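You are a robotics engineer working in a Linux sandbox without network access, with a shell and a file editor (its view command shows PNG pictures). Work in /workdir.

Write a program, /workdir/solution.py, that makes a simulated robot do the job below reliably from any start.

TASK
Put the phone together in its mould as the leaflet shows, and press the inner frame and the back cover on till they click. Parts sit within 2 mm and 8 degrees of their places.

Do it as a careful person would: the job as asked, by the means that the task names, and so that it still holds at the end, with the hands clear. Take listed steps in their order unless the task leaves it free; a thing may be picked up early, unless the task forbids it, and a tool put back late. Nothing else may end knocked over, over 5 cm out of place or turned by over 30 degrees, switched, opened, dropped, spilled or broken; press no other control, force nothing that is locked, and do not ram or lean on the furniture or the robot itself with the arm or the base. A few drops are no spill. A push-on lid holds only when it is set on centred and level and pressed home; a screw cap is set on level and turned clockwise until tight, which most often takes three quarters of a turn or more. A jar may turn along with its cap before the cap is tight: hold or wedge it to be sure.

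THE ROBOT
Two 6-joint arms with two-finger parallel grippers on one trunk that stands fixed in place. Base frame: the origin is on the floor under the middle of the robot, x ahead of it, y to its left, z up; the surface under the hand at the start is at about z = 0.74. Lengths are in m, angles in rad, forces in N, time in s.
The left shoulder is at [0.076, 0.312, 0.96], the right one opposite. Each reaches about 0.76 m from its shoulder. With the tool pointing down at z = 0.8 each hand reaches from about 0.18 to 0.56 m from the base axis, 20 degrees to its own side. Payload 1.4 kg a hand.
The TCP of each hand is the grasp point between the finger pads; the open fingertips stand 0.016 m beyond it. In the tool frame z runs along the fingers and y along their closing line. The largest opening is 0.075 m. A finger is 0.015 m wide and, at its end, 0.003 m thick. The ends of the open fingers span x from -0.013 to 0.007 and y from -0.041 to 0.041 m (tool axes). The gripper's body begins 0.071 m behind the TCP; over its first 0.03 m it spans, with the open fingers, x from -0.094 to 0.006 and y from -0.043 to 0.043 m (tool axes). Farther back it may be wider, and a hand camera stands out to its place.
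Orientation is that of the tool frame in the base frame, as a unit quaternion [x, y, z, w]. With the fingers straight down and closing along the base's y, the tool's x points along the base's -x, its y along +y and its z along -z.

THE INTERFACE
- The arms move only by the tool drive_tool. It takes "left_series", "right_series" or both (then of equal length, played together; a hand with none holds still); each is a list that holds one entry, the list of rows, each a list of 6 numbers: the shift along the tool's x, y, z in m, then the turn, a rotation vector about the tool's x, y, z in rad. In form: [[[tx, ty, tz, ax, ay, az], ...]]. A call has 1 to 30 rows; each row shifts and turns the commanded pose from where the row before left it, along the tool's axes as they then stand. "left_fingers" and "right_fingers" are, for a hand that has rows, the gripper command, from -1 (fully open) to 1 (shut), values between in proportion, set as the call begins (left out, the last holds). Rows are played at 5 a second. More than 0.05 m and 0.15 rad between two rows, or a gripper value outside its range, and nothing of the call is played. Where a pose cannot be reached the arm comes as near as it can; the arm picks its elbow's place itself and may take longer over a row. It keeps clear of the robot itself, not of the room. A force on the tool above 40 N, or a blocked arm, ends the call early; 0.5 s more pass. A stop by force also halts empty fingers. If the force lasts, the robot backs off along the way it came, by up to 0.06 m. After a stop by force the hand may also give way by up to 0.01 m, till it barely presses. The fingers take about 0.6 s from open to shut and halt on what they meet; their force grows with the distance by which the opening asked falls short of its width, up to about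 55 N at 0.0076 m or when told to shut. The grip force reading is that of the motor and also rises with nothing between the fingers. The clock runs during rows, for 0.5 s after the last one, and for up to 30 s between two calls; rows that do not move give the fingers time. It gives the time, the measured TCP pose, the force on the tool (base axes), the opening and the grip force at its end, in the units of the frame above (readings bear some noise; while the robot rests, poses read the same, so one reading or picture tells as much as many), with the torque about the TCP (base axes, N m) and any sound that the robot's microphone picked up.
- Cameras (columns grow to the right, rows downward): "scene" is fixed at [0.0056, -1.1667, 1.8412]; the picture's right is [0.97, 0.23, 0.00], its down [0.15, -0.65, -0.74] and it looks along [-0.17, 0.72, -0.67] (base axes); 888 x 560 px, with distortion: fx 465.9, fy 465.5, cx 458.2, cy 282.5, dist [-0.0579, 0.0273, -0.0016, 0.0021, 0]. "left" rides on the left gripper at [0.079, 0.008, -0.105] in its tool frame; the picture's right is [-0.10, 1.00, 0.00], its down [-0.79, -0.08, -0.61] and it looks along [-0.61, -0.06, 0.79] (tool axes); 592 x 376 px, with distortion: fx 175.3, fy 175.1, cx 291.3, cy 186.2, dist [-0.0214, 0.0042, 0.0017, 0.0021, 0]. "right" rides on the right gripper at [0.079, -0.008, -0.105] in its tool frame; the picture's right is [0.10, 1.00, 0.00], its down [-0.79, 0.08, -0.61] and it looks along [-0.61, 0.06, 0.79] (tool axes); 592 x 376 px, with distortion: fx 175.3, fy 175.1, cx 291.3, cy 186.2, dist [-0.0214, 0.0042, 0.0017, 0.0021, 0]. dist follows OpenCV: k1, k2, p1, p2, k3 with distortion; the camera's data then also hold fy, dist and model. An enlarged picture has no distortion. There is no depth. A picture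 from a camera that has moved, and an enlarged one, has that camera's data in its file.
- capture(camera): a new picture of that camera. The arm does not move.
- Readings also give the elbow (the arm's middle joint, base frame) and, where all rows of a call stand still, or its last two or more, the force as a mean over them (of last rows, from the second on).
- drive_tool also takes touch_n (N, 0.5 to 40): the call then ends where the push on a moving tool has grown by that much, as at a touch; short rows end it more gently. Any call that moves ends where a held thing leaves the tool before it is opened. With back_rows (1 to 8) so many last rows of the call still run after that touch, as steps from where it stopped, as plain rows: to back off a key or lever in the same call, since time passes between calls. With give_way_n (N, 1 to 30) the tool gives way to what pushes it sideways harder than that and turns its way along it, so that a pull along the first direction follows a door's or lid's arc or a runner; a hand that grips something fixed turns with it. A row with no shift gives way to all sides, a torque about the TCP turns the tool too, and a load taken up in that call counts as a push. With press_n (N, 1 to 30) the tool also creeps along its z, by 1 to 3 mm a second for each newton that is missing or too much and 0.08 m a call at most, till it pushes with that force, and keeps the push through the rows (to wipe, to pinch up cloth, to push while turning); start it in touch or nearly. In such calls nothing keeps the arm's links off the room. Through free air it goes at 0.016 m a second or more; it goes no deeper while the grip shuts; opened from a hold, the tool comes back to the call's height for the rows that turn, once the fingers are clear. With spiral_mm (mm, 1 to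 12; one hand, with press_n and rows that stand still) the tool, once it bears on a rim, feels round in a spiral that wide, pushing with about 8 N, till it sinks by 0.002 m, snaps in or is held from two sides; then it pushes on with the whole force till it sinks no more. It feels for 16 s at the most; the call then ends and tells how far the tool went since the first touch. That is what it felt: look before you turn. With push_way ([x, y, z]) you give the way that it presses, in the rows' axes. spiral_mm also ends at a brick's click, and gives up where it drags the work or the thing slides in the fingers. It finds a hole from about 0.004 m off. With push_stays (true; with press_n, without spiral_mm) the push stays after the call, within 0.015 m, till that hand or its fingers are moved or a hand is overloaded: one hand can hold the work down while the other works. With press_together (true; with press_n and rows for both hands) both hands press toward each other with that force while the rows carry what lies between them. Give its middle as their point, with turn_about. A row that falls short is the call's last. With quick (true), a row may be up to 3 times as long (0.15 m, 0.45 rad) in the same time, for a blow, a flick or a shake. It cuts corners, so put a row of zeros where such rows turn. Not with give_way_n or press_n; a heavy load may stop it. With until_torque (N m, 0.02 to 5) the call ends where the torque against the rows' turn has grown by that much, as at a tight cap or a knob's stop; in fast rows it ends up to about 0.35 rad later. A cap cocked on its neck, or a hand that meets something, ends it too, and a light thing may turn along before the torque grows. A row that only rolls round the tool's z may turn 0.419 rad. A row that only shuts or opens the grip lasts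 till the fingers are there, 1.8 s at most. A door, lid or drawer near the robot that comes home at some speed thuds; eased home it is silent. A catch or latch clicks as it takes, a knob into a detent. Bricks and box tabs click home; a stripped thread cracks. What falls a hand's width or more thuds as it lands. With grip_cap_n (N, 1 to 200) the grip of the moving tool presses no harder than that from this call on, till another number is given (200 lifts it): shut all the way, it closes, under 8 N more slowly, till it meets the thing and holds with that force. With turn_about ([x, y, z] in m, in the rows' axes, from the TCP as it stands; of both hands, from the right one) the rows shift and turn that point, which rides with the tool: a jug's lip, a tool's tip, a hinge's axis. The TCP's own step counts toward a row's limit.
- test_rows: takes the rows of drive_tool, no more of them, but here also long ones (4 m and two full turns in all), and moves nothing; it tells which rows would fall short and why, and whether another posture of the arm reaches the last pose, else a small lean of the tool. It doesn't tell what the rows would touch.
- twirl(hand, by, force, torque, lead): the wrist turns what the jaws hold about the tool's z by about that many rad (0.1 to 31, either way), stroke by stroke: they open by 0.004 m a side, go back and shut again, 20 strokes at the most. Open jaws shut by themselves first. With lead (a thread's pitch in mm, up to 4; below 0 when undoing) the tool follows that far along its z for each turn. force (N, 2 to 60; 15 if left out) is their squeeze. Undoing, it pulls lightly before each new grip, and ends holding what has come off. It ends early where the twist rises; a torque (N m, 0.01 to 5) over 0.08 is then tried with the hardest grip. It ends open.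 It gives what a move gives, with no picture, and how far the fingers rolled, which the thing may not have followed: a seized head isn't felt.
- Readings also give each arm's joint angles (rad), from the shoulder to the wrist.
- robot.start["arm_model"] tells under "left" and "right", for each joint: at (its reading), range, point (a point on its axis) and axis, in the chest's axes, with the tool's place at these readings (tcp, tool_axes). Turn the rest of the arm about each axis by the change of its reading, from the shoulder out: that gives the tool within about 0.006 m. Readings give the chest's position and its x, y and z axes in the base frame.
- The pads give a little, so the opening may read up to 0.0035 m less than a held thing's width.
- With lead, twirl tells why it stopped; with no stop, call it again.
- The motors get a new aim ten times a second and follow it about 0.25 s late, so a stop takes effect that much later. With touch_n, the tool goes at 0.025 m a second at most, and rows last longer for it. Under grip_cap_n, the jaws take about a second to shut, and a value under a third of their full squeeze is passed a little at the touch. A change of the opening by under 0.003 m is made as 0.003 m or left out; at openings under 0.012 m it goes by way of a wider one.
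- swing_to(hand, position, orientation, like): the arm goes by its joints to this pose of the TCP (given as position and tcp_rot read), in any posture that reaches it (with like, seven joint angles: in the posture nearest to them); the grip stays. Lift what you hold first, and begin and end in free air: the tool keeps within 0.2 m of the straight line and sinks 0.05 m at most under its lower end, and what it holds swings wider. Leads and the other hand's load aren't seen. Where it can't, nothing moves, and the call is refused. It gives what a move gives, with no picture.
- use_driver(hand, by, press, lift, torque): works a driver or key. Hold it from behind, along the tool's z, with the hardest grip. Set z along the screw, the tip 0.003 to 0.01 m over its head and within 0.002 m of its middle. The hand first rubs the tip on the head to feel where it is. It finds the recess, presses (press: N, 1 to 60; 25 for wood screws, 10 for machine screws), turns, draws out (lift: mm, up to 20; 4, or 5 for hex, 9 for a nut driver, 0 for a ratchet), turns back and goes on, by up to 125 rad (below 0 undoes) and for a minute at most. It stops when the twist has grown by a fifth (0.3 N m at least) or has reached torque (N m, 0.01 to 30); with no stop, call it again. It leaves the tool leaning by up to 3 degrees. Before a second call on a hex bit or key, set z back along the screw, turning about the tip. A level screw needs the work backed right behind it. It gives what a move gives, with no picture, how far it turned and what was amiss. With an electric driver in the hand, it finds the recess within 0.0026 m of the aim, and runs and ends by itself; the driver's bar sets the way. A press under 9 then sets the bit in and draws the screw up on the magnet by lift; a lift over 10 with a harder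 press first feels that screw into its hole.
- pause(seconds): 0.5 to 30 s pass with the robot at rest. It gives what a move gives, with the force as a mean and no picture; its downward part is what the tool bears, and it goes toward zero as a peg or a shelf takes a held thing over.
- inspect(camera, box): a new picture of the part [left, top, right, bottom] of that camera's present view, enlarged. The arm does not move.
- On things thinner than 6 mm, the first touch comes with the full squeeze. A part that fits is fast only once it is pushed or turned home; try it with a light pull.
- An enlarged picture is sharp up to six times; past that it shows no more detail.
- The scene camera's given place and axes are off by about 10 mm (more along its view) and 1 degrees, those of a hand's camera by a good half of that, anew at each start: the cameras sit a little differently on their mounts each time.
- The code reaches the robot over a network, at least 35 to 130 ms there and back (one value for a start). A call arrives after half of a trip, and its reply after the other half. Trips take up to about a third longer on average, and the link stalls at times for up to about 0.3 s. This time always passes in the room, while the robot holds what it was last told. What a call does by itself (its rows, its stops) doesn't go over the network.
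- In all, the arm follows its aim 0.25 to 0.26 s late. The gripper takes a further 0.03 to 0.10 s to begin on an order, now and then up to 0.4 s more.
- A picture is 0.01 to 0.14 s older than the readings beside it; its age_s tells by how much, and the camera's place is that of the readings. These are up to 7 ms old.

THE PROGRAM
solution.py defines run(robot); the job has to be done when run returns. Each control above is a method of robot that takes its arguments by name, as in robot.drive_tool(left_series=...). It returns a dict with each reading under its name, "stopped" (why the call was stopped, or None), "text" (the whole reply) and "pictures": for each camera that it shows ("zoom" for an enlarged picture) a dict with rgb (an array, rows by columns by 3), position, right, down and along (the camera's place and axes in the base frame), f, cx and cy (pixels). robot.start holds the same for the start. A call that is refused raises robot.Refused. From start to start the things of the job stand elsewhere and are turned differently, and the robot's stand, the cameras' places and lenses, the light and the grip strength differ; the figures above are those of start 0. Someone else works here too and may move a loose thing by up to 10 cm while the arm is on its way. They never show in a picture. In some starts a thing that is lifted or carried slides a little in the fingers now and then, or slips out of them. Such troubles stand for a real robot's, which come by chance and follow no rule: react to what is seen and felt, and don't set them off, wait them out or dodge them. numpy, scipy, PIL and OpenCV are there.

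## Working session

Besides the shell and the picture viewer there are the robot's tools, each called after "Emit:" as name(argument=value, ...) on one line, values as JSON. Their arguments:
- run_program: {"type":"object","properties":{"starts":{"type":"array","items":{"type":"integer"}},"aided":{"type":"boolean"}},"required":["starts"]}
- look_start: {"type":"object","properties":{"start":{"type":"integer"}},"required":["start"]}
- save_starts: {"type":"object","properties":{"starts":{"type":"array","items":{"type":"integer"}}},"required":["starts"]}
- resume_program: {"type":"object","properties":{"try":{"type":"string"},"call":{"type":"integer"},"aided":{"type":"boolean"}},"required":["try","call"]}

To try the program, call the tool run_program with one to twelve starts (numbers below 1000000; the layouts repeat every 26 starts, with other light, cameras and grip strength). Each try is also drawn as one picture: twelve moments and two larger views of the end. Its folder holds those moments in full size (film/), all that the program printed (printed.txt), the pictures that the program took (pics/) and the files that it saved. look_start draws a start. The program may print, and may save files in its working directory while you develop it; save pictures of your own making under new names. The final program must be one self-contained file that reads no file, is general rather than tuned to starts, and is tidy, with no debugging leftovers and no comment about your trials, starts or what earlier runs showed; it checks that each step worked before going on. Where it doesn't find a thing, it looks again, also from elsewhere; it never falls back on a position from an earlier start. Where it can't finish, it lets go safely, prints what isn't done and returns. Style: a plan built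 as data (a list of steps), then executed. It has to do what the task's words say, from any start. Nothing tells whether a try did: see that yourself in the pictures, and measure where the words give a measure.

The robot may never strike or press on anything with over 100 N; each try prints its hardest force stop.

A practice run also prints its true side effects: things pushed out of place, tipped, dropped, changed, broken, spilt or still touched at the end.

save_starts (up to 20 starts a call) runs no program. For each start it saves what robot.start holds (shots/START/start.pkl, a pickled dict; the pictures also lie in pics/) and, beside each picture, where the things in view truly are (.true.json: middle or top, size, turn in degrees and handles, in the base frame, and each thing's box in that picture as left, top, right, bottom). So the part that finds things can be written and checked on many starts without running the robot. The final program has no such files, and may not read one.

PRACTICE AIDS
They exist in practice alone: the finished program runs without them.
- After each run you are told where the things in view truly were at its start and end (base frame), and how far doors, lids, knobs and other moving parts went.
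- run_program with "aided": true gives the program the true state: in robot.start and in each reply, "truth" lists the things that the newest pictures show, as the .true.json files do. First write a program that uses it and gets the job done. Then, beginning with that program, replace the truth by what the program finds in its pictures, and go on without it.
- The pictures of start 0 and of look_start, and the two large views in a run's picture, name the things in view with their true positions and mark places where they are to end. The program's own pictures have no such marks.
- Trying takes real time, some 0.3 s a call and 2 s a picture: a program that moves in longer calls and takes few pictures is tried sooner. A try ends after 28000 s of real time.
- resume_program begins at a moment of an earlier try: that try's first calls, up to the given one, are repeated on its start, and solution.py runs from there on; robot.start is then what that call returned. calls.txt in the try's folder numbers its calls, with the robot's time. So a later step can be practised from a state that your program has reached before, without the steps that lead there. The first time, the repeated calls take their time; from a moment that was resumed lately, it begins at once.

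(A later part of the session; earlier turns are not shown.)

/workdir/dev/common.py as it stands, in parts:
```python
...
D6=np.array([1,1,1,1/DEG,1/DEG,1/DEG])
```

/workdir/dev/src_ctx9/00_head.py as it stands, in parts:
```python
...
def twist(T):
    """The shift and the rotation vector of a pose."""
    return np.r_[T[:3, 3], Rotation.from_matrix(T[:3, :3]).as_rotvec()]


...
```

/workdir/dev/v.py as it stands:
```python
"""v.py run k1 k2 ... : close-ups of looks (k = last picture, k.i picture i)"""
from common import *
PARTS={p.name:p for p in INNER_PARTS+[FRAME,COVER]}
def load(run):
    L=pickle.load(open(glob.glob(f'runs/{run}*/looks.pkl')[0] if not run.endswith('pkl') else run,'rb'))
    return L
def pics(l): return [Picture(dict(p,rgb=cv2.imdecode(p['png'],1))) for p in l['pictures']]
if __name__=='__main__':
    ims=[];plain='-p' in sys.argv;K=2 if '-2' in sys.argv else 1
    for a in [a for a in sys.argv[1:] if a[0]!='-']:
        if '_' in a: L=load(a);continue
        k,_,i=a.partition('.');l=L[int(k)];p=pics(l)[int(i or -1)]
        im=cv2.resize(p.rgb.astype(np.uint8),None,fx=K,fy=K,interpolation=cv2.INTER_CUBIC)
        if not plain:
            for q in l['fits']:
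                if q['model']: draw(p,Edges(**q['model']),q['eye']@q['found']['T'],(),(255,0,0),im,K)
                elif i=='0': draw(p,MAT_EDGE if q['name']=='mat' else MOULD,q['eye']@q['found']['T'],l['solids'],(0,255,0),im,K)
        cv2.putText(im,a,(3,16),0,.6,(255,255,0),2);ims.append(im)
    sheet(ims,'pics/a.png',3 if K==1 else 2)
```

```bash
cd /workdir; grep -h "TOUCH\|TROUBLE" runs/048_*/log.txt
```

```text
TOUCH skip 0 0
TOUCH right 10 0 tip z over top 1.56 down in tool [0.17 0.   0.98] opening 0.00
TOUCH right 10 0 tip z over top 1.63 down in tool [ 0.18 -0.    0.98] opening 0.00
TOUCH right 20 0 tip z over top 2.61 down in tool [0.34 0.   0.94] opening 0.00
TOUCH right 20 0 tip z over top 2.52 down in tool [ 0.34 -0.    0.94] opening 0.00
TOUCH right 33 0 tip z over top 3.87 down in tool [ 0.55 -0.01  0.84] opening 0.00
TOUCH right 33 0 tip z over top 3.89 down in tool [0.55 0.   0.84] opening 0.00
TOUCH skip -12 0
TOUCH skip -24 0
TOUCH skip 0 20
TOUCH skip 0 -20
TOUCH skip 0 0
TOUCH skip 10 0
TOUCH skip 20 0
TOUCH left 33 0 tip z over top 3.62 down in tool [0.55 0.   0.84] opening 0.00
TOUCH left 33 0 tip z over top 3.59 down in tool [ 0.55 -0.    0.84] opening 0.00
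TOUCH skip -12 0
TOUCH skip -24 0
TOUCH skip 0 20
TOUCH skip 0 -20
TOUCH skip 0 0
TOUCH skip 10 0
TOUCH right 20 0 tip z over top 2.19 down in tool [ 0.35 -0.    0.94] opening 0.00
TOUCH right 20 0 tip z over top 2.20 down in tool [0.34 0.01 0.94] opening 0.00
TOUCH right 33 0 tip z over top 3.63 down in tool [ 0.54 -0.    0.84] opening 0.00
TOUCH right 33 0 tip z over top 3.64 down in tool [0.55 0.   0.84] opening 0.00
TOUCH skip -12 0
TOUCH skip -24 0
TOUCH skip 0 20
TOUCH skip 0 -20
TOUCH skip 0 0
TOUCH skip 10 0
TOUCH left 20 0 tip z over top 2.57 down in tool [ 0.34 -0.    0.94] opening 0.00
TOUCH left 20 0 tip z over top 2.72 down in tool [ 0.34 -0.    0.94] opening 0.00
TOUCH left 33 0 tip z over top 4.01 down in tool [ 0.55 -0.01  0.84] opening 0.00
TOUCH left 33 0 tip z over top 4.06 down in tool [0.55 0.   0.84] opening 0.00
TOUCH skip -12 0
TOUCH skip -24 0
TOUCH skip 0 20
TOUCH skip 0 -20
```

```bash
cd /workdir; for d in runs/047_* runs/046_*; do awk -v d=${d#runs/} '/^PICK/{p=$2" "$3} /CLOSED/{getline; if (/TROUBLE/) getline; if ($0 ~ /!all/) {sub(/.* d \[[^]]*\]/,""); print d,p,substr($0,1,110)}}' $d/log.txt; done; echo; grep -c '!all' runs/047_*/log.txt; grep -h '!all' runs/047_start145/log.txt | cut -c1-170
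```

```text
047_start136 inner frame  !all 0.55/144 all 0.61/147 !mat 0.45/56 mou 0.93/99 inn 0.85/232 [-148.89 84.00 -2.96 0.09 0.85 0.30] 
047_start136 back cover  !all 0.58/99 all 0.58/99 !mat 0.62/100 !mou 0.25/3 bac 0.91/221 [146.36 87.73 -2.61 -0.32 1.23 0.49] 
047_start145 battery left  !all 0.58/90 all 0.58/90 !mat 0.16/7 mou 0.73/83 bat 0.87/174 [0.86 88.47 -3.16 -0.08 0.06 3.35] 
047_start145 back cover  !all 0.62/102 all 0.64/105 !mat 0.64/98 !mou 0.75/9 bac 0.94/219 [145.82 86.36 -2.82 -0.48 0.76 0.86] 
046_start136 loudspeaker left  !all 0.50/211 !all 0.50/211 all 0.52/212 mat 0.74/103 mou 0.89/58 --rul 0.96/22 lou 0.75/80 [-200.20 -74.47 -
046_start136 inner frame  !all 0.16/153 !all 0.40/176 !all 0.35/175 
046_start136 inner frame  !all 0.58/177 all 0.59/178 !mat 0.33/47 mou 0.81/91 -inn 0.85/235 [-151.21 83.86 -3.10 0.16 0.22 0.47] 
046_start136 back cover  !all 0.60/104 all 0.60/104 !mat 0.64/102 !mou 0.31/4 bac 0.91/221 [147.02 86.93 -3.00 -0.61 0.39 0.54] 
046_start139 loudspeaker left  !all 0.52/270 !all 0.53/271 all 0.56/278 mat 0.81/122 mou 0.80/94 --!rul 0.00/0 lou 1.00/105 [-199.73 -74.24 
046_start139 inner frame  !all 0.42/218 !all 0.30/210 all 0.49/224 mat 0.68/98 !mou 0.45/74 +inn 0.82/228 [-146.51 82.38 -3.20 0.06 0.0
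046_start144 inner frame  !all 0.48/174 !all 0.53/175 all 0.67/181 !mat 0.59/89 mou 0.90/72 -inn 0.82/230 [-148.44 83.47 -3.15 -0.09 0.
046_start148 loudspeaker left  !all 0.59/269 all 0.60/275 mat 0.99/146 mou 0.66/81 --rul 1.00/22 lou 0.99/107 [-199.78 -74.39 -3.31 0.83 0.4
046_start148 back cover  !all 0.58/87 all 0.60/89 !mat 0.60/89 bac 0.95/226 [146.45 84.83 -2.68 -0.02 1.22 0.55] 
046_start150 back cover  !all 0.61/92 all 0.59/89 !mat 0.60/89 bac 0.93/223 [148.37 85.64 -2.73 -0.48 0.80 -0.83] 

runs/047_start136/log.txt:14
runs/047_start145/log.txt:8
  L13l t134 c84 tip [-143.5  -83.9   18.9] d [0. 0. 0.] !all 0.11/59 !all 0.09/50 !all 0.08/45 
  L43r t362 c238 tip [ 56.1 -45.6 147.5] d [0. 0. 0.] !all 0.06/35 !all 0.07/44 !all 0.06/35 
  L88l t689 c462 tip [-190.2  -76.8   21.6] d [0. 0. 0.] !all 0.46/268 !all 0.45/269 !all 0.40/274 
  L102l t805 c535 tip [-24.1  72.2  23.5] d [0. 0. 0.] !all 0.42/124 !all 0.43/125 !all 0.43/126 
  L109l t864 c570 tip [ 0.9 86.7 -0. ] d [ 0.2 -0.1  0.1] !all 0.58/90 all 0.58/90 !mat 0.16/7 mou 0.73/83 bat 0.87/174 [0.86 88.47 -3.16 -0.08 0.06 3.35] 
  L127l t988 c646 tip [-192.5   85.8   -5.2] d [-0.4 -0.3 -0.7] !all 0.54/115 all 0.57/121 mat 1.00/113 !inn 0.17/40 [-146.63 84.73 -2.81 0.07 0.09 -0.20] inn 0.96/213 [-
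  L135l t1048 c682 tip [-191.1   82.8   -5.5] d [ 0.2 -0.3 -0.7] !all 0.53/115 all 0.58/125 mat 1.00/117 !inn 0.11/24 [-146.09 84.09 -3.00 0.05 0.06 1.78] inn 0.96/216 [-
  L155r t1231 c786 tip [199.  110.6   1.4] d [-0.   0.6 -0.3] !all 0.62/102 all 0.64/105 !mat 0.64/98 !mou 0.75/9 bac 0.94/219 [145.82 86.36 -2.82 -0.48 0.76 0.86] 
```

```bash
cd /workdir; sed -n '/L87l/,/L96/p' runs/047_start145/log.txt | cut -c1-250 | grep -v cand; python3 dev/m8.py 047_start145 88 046_start136 92 
```

```text
  L87l t682 c458 tip [-93.9  36.1  18.1] d [-0.2 -1.8  0.2] mou 0.93/652 !mat 0.00/0 mot 0.80/51 [-58.78 -23.59 1.62 0.44 0.06 0.06] 
  OFFSET motor [0.32 0.12 -0.38 0.44 0.06 0.06] sd z 0.20 c 458
STATE loudspeaker 458
PICK loudspeaker left spot [9.60 0.00 0.70 0.00 0.00 0.00] roll/pitch [ 0. -9.] elbows (1.79 1.27) cost 9.63 cpu 0.44 c 458
TROUBLE the things on the mat are not where they were c 462
  L88l t689 c462 tip [-190.2  -76.8   21.6] d [0. 0. 0.] !all 0.46/268 !all 0.45/269 !all 0.40/274 
  L89l t695 c469 tip [-31.3 -50.3 150.6] d [-2.1 -0.7 -0.2] mat 1.00/356 mat 1.00/360 rul 1.00/64 
MOULD True [-0.74 -19.75 0.00 0.00 0.00 -0.00]
  L90l t699 c475 tip [-145.4  -32.3  150.4] d [1.9 0.2 0.3] all 0.96/697 mat 0.96/400 mou 0.94/294 rul 1.00/89 
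  L91r t707 c482 tip [153.9 -43.6 150.3] d [-2.8 -0.3  1.3] all 0.97/670 mat 1.00/405 mou 0.93/266 rul 0.98/87 
STATE loudspeaker 482
PICK loudspeaker left spot [9.60 0.00 0.70 0.00 0.00 0.00] roll/pitch [ 0. -9.] elbows (1.78 1.27) cost 9.93 cpu 0.46 c 482
  L92l t726 c487 tip [-195.7  -72.6   19.2] d [-2.9  2.2 -0.4] all 0.75/344 mat 0.86/125 mou 0.80/117 +rul 1.00/20 lou 0.81/94 [-199.94 -75.12 -3.20 0.00 0.00 5.90] 
  AIM left c 488
  L93l t732 c492 tip [-189.2  -74.6    1.7] d [1.6 0.2 0.2] all 0.73/220 mat 0.83/110 mou 0.66/84 rul 1.00/18 lou 0.78/91 [-200.01 -75.09 -3.20 0.00 0.00 5.85] 
  L94l t741 c497 tip [-189.6  -74.6   -1.4] d [-0.5 -0.3 -0.1] all 0.71/210 mat 0.78/100 mou 0.67/82 rul 1.00/17 lou 0.79/92 [-199.94 -75.08 -3.20 0.00 0.00 5.81] 
  HOPS 4 first [-1.6 -0.8 -0.9] rms [0.6 1.  0.5] bias [-0.  -0.1 -0.  -0.2 -0.1  0. ]
  CLOSED at [-0.49 -0.54 0.27 -0.19 0.20 -0.13] opening 18.00 of 19 kick [ 0.2  1.2 -0.4]
  L95l t745 c501 tip [-189.3  -73.3   -1.7] d [0.1 0.1 0.1] all 0.83/223 mat 0.98/143 mou 0.67/83 rul 1.00/23 lou 1.00/106 [-199.82 -74.20 -3.32 0.35 0.39 4.87] 
     held 1.00/60 18.00 [-0.15 -0.00 -0.08 0.00 -1.14 -0.00] to seat [-140.12 -32.78 -5.32 0.35 0.39 4.87]
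  IN HAND [-0.31 -0.03 0.15 -0.37 -0.23 0.81]
  L96l t751 c505 tip [-49.7 -38.5  21.6] d [-2.3 -0.  -0.5] mou 0.70/393 mat 1.00/70 
88 [290, 1053] [-288.36  -81.06  128.49]
   mat own 1.00/149 [ 0.22  0.99  0.   -0.07 -0.23  0.36] ['x n84 clear84 met36 px0.2', 'y n66 clear66 met56 px-0.0']
   mould own 0.84/119 [-1.18 -0.32  1.41 -0.06 -0.55  0.21] ['x n45 clear32 met24 px0.1', 'y n96 clear90 met86 px0.2']
   inner frame own 0.78/231 [-1.14  1.04 -0.92 -0.05 -0.32 -0.11] ['x n134 clear117 met0 px-1.1', 'y n162 clear147 met101 px-0.2']
   back cover own 0.00/0 [0. 0. 0. 0. 0. 0.] []
   loudspeaker own 1.00/116 [ 1.17  0.06 -1.2  -0.01  0.03  0.15] ['x n52 clear52 met13 px-0.7', 'y n64 clear64 met48 px-1.2']
   battery own 0.74/31 [-2.6   2.44 -0.72  0.05 -0.02 -0.26] ['x n17 clear16 met5 px2.0', 'y n20 clear20 met0 px1.0']
92 [281, 1052] [-279.85  -81.79  127.94]
   mat own 1.00/148 [ 0.12  0.76 -0.26 -0.01 -0.18  0.35] ['x n84 clear84 met26 px0.2', 'y n64 clear64 met59 px-0.1']
   mould own 0.64/93 [-0.61 -0.15  0.23 -0.03 -0.01  0.25] ['x n49 clear25 met22 px0.1', 'y n96 clear70 met70 px0.1']
   battery own 0.82/14 [-0.35  0.93  0.28  0.02  0.03 -0.12] ['x n8 clear6 met5 px-0.1', 'y n8 clear8 met0 px1.0']
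   back cover own 0.00/0 [0. 0. 0. 0. 0. 0.] []
   loudspeaker own 0.97/112 [ 0.96 -0.06 -1.42 -0.01  0.04  0.18] ['x n52 clear52 met38 px-0.8', 'y n64 clear64 met44 px-1.0']
   inner frame own 0.22/118 [ 3.35  0.35  0.06 -0.27 -0.27  0.11] ['x n131 clear15 met9 px-0.5', 'y n160 clear121 met73 px-0.2']
```

View /workdir/pics/a.png

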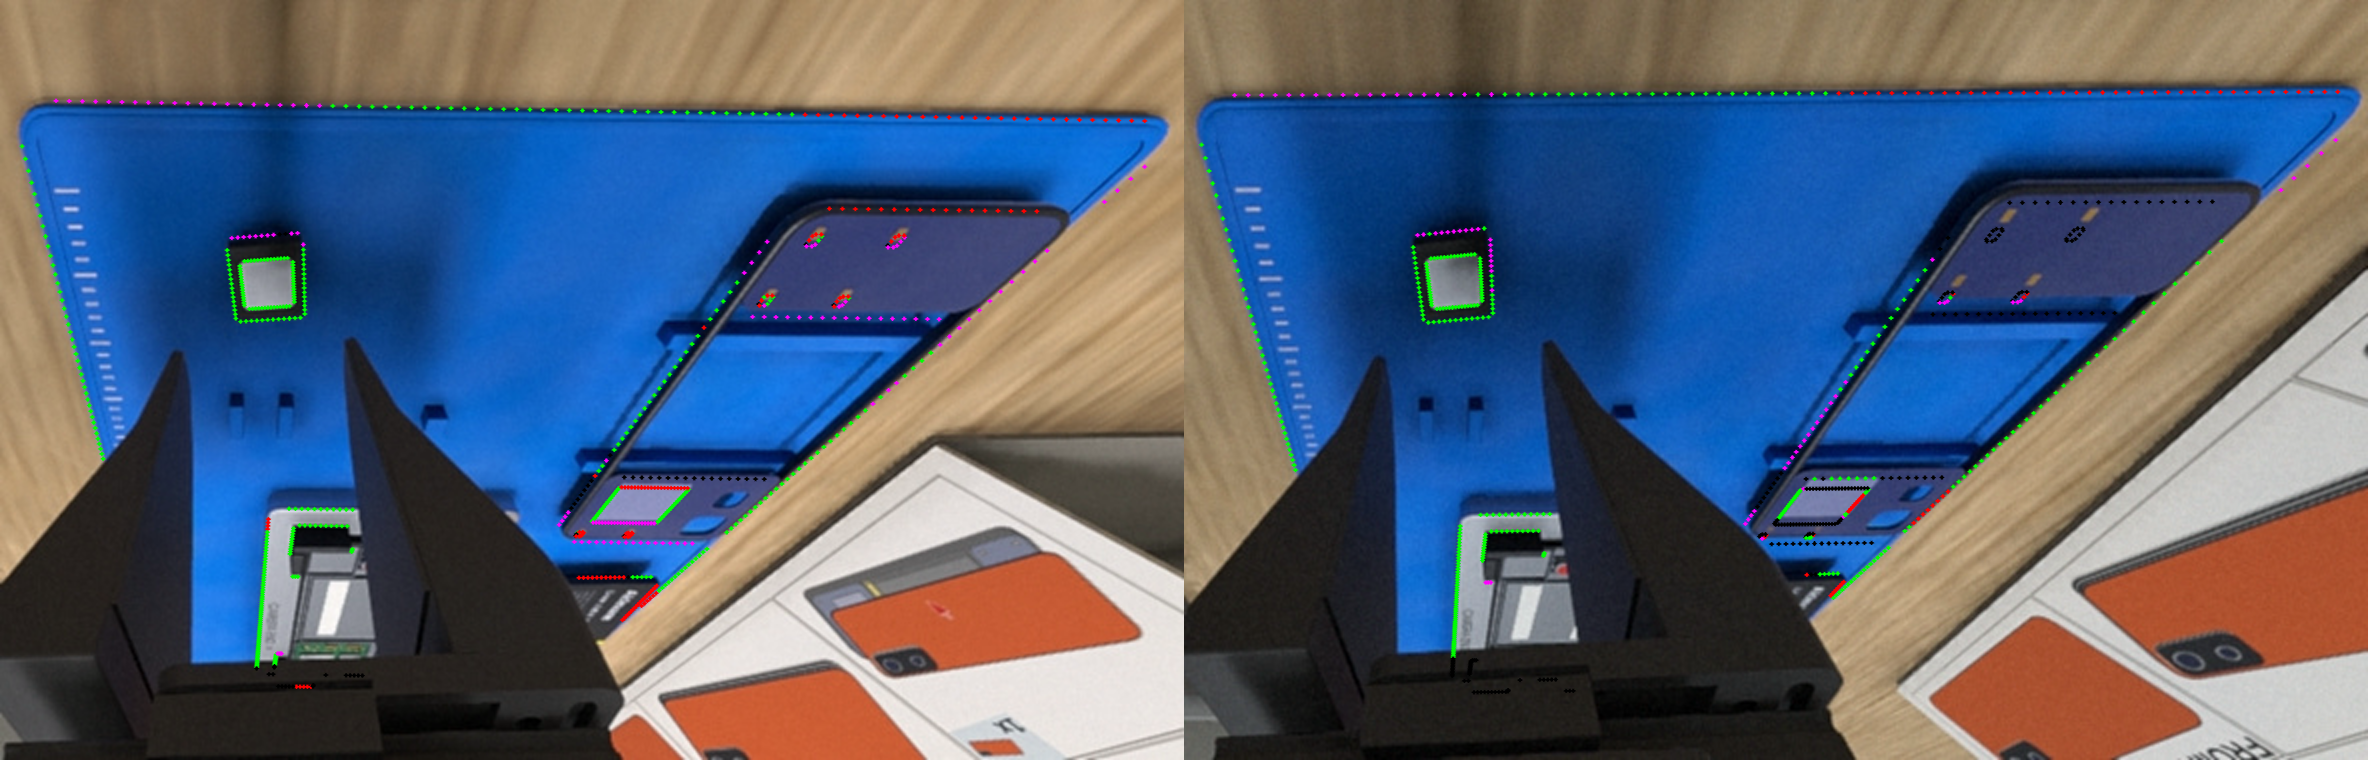

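```bash
cd /workdir; cat > dev/tr.py <<'E'
from common import *
from v import load
for run in sys.argv[2:]:
    L=load(run);last=None;print(run)
    for i,l in enumerate(L):
        T=l['loose'].get(sys.argv[1])
        if T is not None and 'tool' in l:
            if last is None or np.abs(T-last)[:3,3].max()>.12:
                e=(L[i-1]['tool']@L[i-1]['mount'])[:3,3] if 'tool' in L[i-1] else 0
                print('  after L%d'%(i-1),twist(T)*D6,'eye',e)
            last=T
E
python3 dev/tr.py "inner frame" 047_start145 047_start136; grep -h "cand inner" runs/04[67]*/log.txt | cut -c1-60
```

```text
047_start145
  after L2 [-148.19   84.17   -3.2     0.      0.      0.07] eye [ 206.65 -126.69  257.95]
  after L17 [-148.18   84.02   -3.2     0.      0.      0.06] eye [ 206.89 -126.67  259.72]
  after L53 [-148.54   84.11   -3.2     0.      0.      0.01] eye [ 202.04 -122.76  255.25]
  after L77 [-147.92   83.63   -3.2     0.      0.      0.29] eye [-144.65 -113.42  125.03]
  after L78 [-147.9    83.48   -3.2     0.      0.      0.31] eye [-144.14 -113.12  108.79]
  after L91 [-148.12   84.13   -3.2     0.      0.      0.02] eye [ 198.83 -125.55  259.41]
  after L92 [-148.78   84.19   -3.2     0.      0.      0.31] eye [-293.18  -79.15  126.35]
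  after L105 [-148.16   84.11   -3.2     0.      0.      0.06] eye [ 198.86 -123.13  255.09]
  after L120 [-123.14   64.14   -3.2     0.      0.     10.06] eye [-154.89  -67.94  145.41]
  after L124 [-147.97   84.64   -3.2     0.      0.      0.15] eye [-106.57  -19.78  115.95]
  after L125 [-147.71   84.84   -3.2     0.      0.     -0.08] eye [-107.67   71.01  133.31]
  after L127 [-146.43   84.41   -3.2     0.      0.      1.23] eye [-111.67   72.82  114.48]
  after L132 [-147.3    83.86   -3.2     0.      0.      2.01] eye [-248.84  -54.41  244.09]
  after L133 [-146.9    84.1    -3.2     0.      0.      1.98] eye [-110.3    72.34  144.01]
  after L135 [-145.4    84.33   -3.2     0.      0.      3.55] eye [-109.64   72.29  114.01]
047_start136
  after L2 [-148.15   84.15   -3.2     0.      0.      0.04] eye [ 229.5  -140.49  263.17]
  after L31 [-147.83   84.16   -3.2     0.      0.     -0.02] eye [ -61.93 -137.24  259.93]
  after L51 [-148.13   84.06   -3.2     0.      0.      0.05] eye [ 231.59 -140.62  262.92]
  after L52 [-147.66   83.99   -3.2     0.      0.      0.21] eye [ -34.23 -137.02  253.43]
  after L89 [-147.78   83.87   -3.2     0.      0.      0.21] eye [-138.51 -106.08  129.99]
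  after L133 [-122.74   63.89   -3.2     0.      0.     10.3 ] eye [ -14.85 -105.52  147.55]
  after L137 [-147.63   84.23   -3.2     0.      0.      0.28] eye [-92.84 -26.61 114.98]
  after L138 [-147.44   83.97   -3.2     0.      0.     -0.1 ] eye [-92.87 -29.31 101.1 ]
cand inner frame ((0.78 -148.18 84.11 -2.88 0.05) (0.36 -44.
cand inner frame ((0.77 -148.13 84.17 -3.00 0.05) (0.39 -43.
cand inner frame ((0.82 -151.37 83.76 -2.62 0.36) (0.37 -57.
cand inner frame ((0.82 -148.25 83.98 -2.92 0.04) (0.39 -40.
cand inner frame ((0.76 -148.14 84.23 -3.04 0.03) (0.36 -43.
cand inner frame ((0.81 -148.22 84.20 -3.00 0.05) (0.35 -43.
cand inner frame ((0.79 -148.17 84.20 -3.05 0.04) (0.39 -44.
cand inner frame ((0.75 -148.11 84.20 -2.92 0.05) (0.40 -43.
cand inner frame ((0.77 -148.22 84.06 -2.98 0.09) (0.41 -43.
cand inner frame ((0.78 -148.15 84.15 -2.98 0.04) (0.38 -43.
cand inner frame ((0.78 -148.08 84.12 -2.95 0.03) (0.41 -43.
cand inner frame ((0.78 -148.13 84.06 -2.92 0.05) (0.39 -43.
cand inner frame ((0.85 -148.04 83.51 -2.43 0.21) (0.38 -147
cand inner frame ((0.78 -148.19 84.17 -3.06 0.07) (0.40 -44.
cand inner frame ((0.80 -148.18 84.02 -2.94 0.06) (0.39 -43.
cand inner frame ((0.79 -148.54 84.11 -2.65 0.01) (0.42 -43.
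cand inner frame ((0.79 -148.12 84.13 -2.94 0.02) (0.41 -43.
cand inner frame ((0.78 -148.16 84.11 -2.96 0.06) (0.41 -43.
cand inner frame ((0.85 -148.29 84.07 -3.05 0.09) (0.40 -151
cand inner frame ((0.81 -147.10 83.61 -3.06 2.03) (0.41 -53.
```

```bash
cd /workdir; sed -n '/L124l/,/L138/p' runs/047_start145/log.txt | cut -c1-290 | grep -v cand; python3 dev/v.py 047_start145 125 126 127 133 134 135
```

```text
  L124l t943 c627 tip [-75.9  96.   34.3] d [-3.1 -1.1 -0.8] all 0.66/279 mat 1.00/189 mou 0.87/116 inn 0.81/241 [-147.97 84.64 -3.83 -0.05 0.21 0.15] 
PICK inner frame left spot [-45.00 0.00 0.80 0.00 0.00 180.00] roll/pitch [-4. -0.] elbows (0.79 1.43) cost 17.59 cpu 7.90 c 627
  L125l t956 c630 tip [-188.9   83.4   13.9] d [1.8 2.6 0.5] all 0.93/225 mat 1.00/131 inn 0.99/253 [-147.71 84.84 -3.20 0.00 0.00 -0.08] 
  AIM left c 631
  L126l t962 c635 tip [-191.5   84.7    0.7] d [1.2 0.6 1.2] all 0.92/200 mat 1.00/118 inn 0.98/224 [-147.63 84.81 -3.20 0.00 0.00 -0.06] 
  L127l t988 c646 tip [-192.5   85.8   -5.2] d [-0.4 -0.3 -0.7] !all 0.54/115 all 0.57/121 mat 1.00/113 !inn 0.17/40 [-146.63 84.73 -2.81 0.07 0.09 -0.20] inn 0.96/213 [-146.43 84.41 -3.20 0.00 0.00 1.23] 
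  L128l t992 c649 tip [-192.1   83.4   -5.1] d [-0.2 -0.1 -0.2] all 0.96/207 mat 1.00/118 inn 0.99/220 [-146.40 84.35 -3.20 0.00 0.00 1.39] 
  HOPS 11 first [ 0.  -0.9  0.3] rms [0.7 1.  1.1] bias [ 0.  -0.1  0.3 -0.5 -0.1 -0. ]
  CLOSED at [0.67 -0.13 -0.37 0.22 0.09 -0.08] opening 67.20 of 68 kick [ 0.6 -0.4 -1.9]
  L129l t996 c653 tip [-192.1   83.2   -6.9] d [-0.7  0.3  0.1] mat 0.94/112 mat 0.97/115 inn 0.98/203 [-146.30 84.22 -2.99 0.10 -0.36 1.79] 
TROUBLE the fingers have a poor hold on the inner frame c 653
STATE inner frame 655
  L130l t1006 c662 tip [-162.8   12.8  147.8] d [-1.3 -1.2 -0.6] all 0.94/694 mat 1.00/321 mou 0.91/267 +rul 1.00/42 
  L131l t1006 c664 tip [-162.7   12.9  147.8] d [0.1 0.1 0. ] all 0.95/705 mat 1.00/321 mou 0.91/268 +rul 1.00/42 inn 0.84/248 [-147.09 83.72 -3.03 0.11 0.07 2.04] 
  L132l t1013 c667 tip [-220.8   49.5  146.9] d [ 2.1 -0.5 -0.5] all 0.94/622 mat 1.00/244 mou 0.92/268 +!inn 0.75/221 [-147.20 83.91 -3.16 0.17 -0.00 2.00] inn 0.80/236 [-147.30 83.86 -3.04 0.12 0.02 2.01] 
PICK inner frame left spot [-45.00 0.00 0.80 0.00 0.00 180.00] roll/pitch [-4. -0.] elbows (0.84 1.43) cost 15.89 cpu 7.65 c 667
  L133l t1027 c670 tip [-191.5   83.3   24.4] d [0.2 1.8 1.4] all 0.70/181 !mat 0.44/95 rul 1.00/13 inn 1.00/250 [-146.90 84.10 -3.20 0.00 0.00 1.98] 
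  AIM left c 671
  L134l t1033 c675 tip [-192.7   82.    -1.9] d [-0.4  0.4  0.5] all 0.93/202 mat 0.97/115 inn 0.97/216 [-146.80 84.17 -3.20 0.00 0.00 1.93] 
  L135l t1048 c682 tip [-191.1   82.8   -5.5] d [ 0.2 -0.3 -0.7] !all 0.53/115 all 0.58/125 mat 1.00/117 !inn 0.11/24 [-146.09 84.09 -3.00 0.05 0.06 1.78] inn 0.96/216 [-145.40 84.33 -3.20 0.00 0.00 3.55] 
  L136l t1058 c687 tip [-190.2   82.6   -4.4] d [-0.2  0.4  0.3] all 0.87/194 mat 1.00/119 inn 0.98/221 [-145.35 84.16 -3.20 0.00 0.00 3.75] 
  HOPS 9 first [-0.5 -0.9 -1.6] rms [0.8 0.4 1.3] bias [-0.   0.  -0.2  0.1 -0.2 -0.1]
  CLOSED at [-0.17 -1.36 0.42 -0.37 -0.11 -0.24] opening 67.20 of 68 kick [ 0.2 -0.2 -0.2]
  L137l t1061 c691 tip [-190.3   82.2   -4.8] d [-0.4 -0.2 -0.2] all 0.98/121 mat 1.00/121 inn 0.98/206 [-144.99 83.99 -3.22 0.26 -0.23 2.62] 
     held 1.00/93 67.20 [0.02 0.00 -0.00 0.00 -0.03 -0.00] to seat [-144.32 103.84 -6.72 0.26 -0.23 2.63]
  IN HAND [0.36 -0.29 0.17 -0.01 -0.19 0.91]
  L138l t1067 c695 tip [-47.8 -18.4  18.3] d [-1.9  0.7 -1.3] mou 1.00/97 mat 0.99/87 
```

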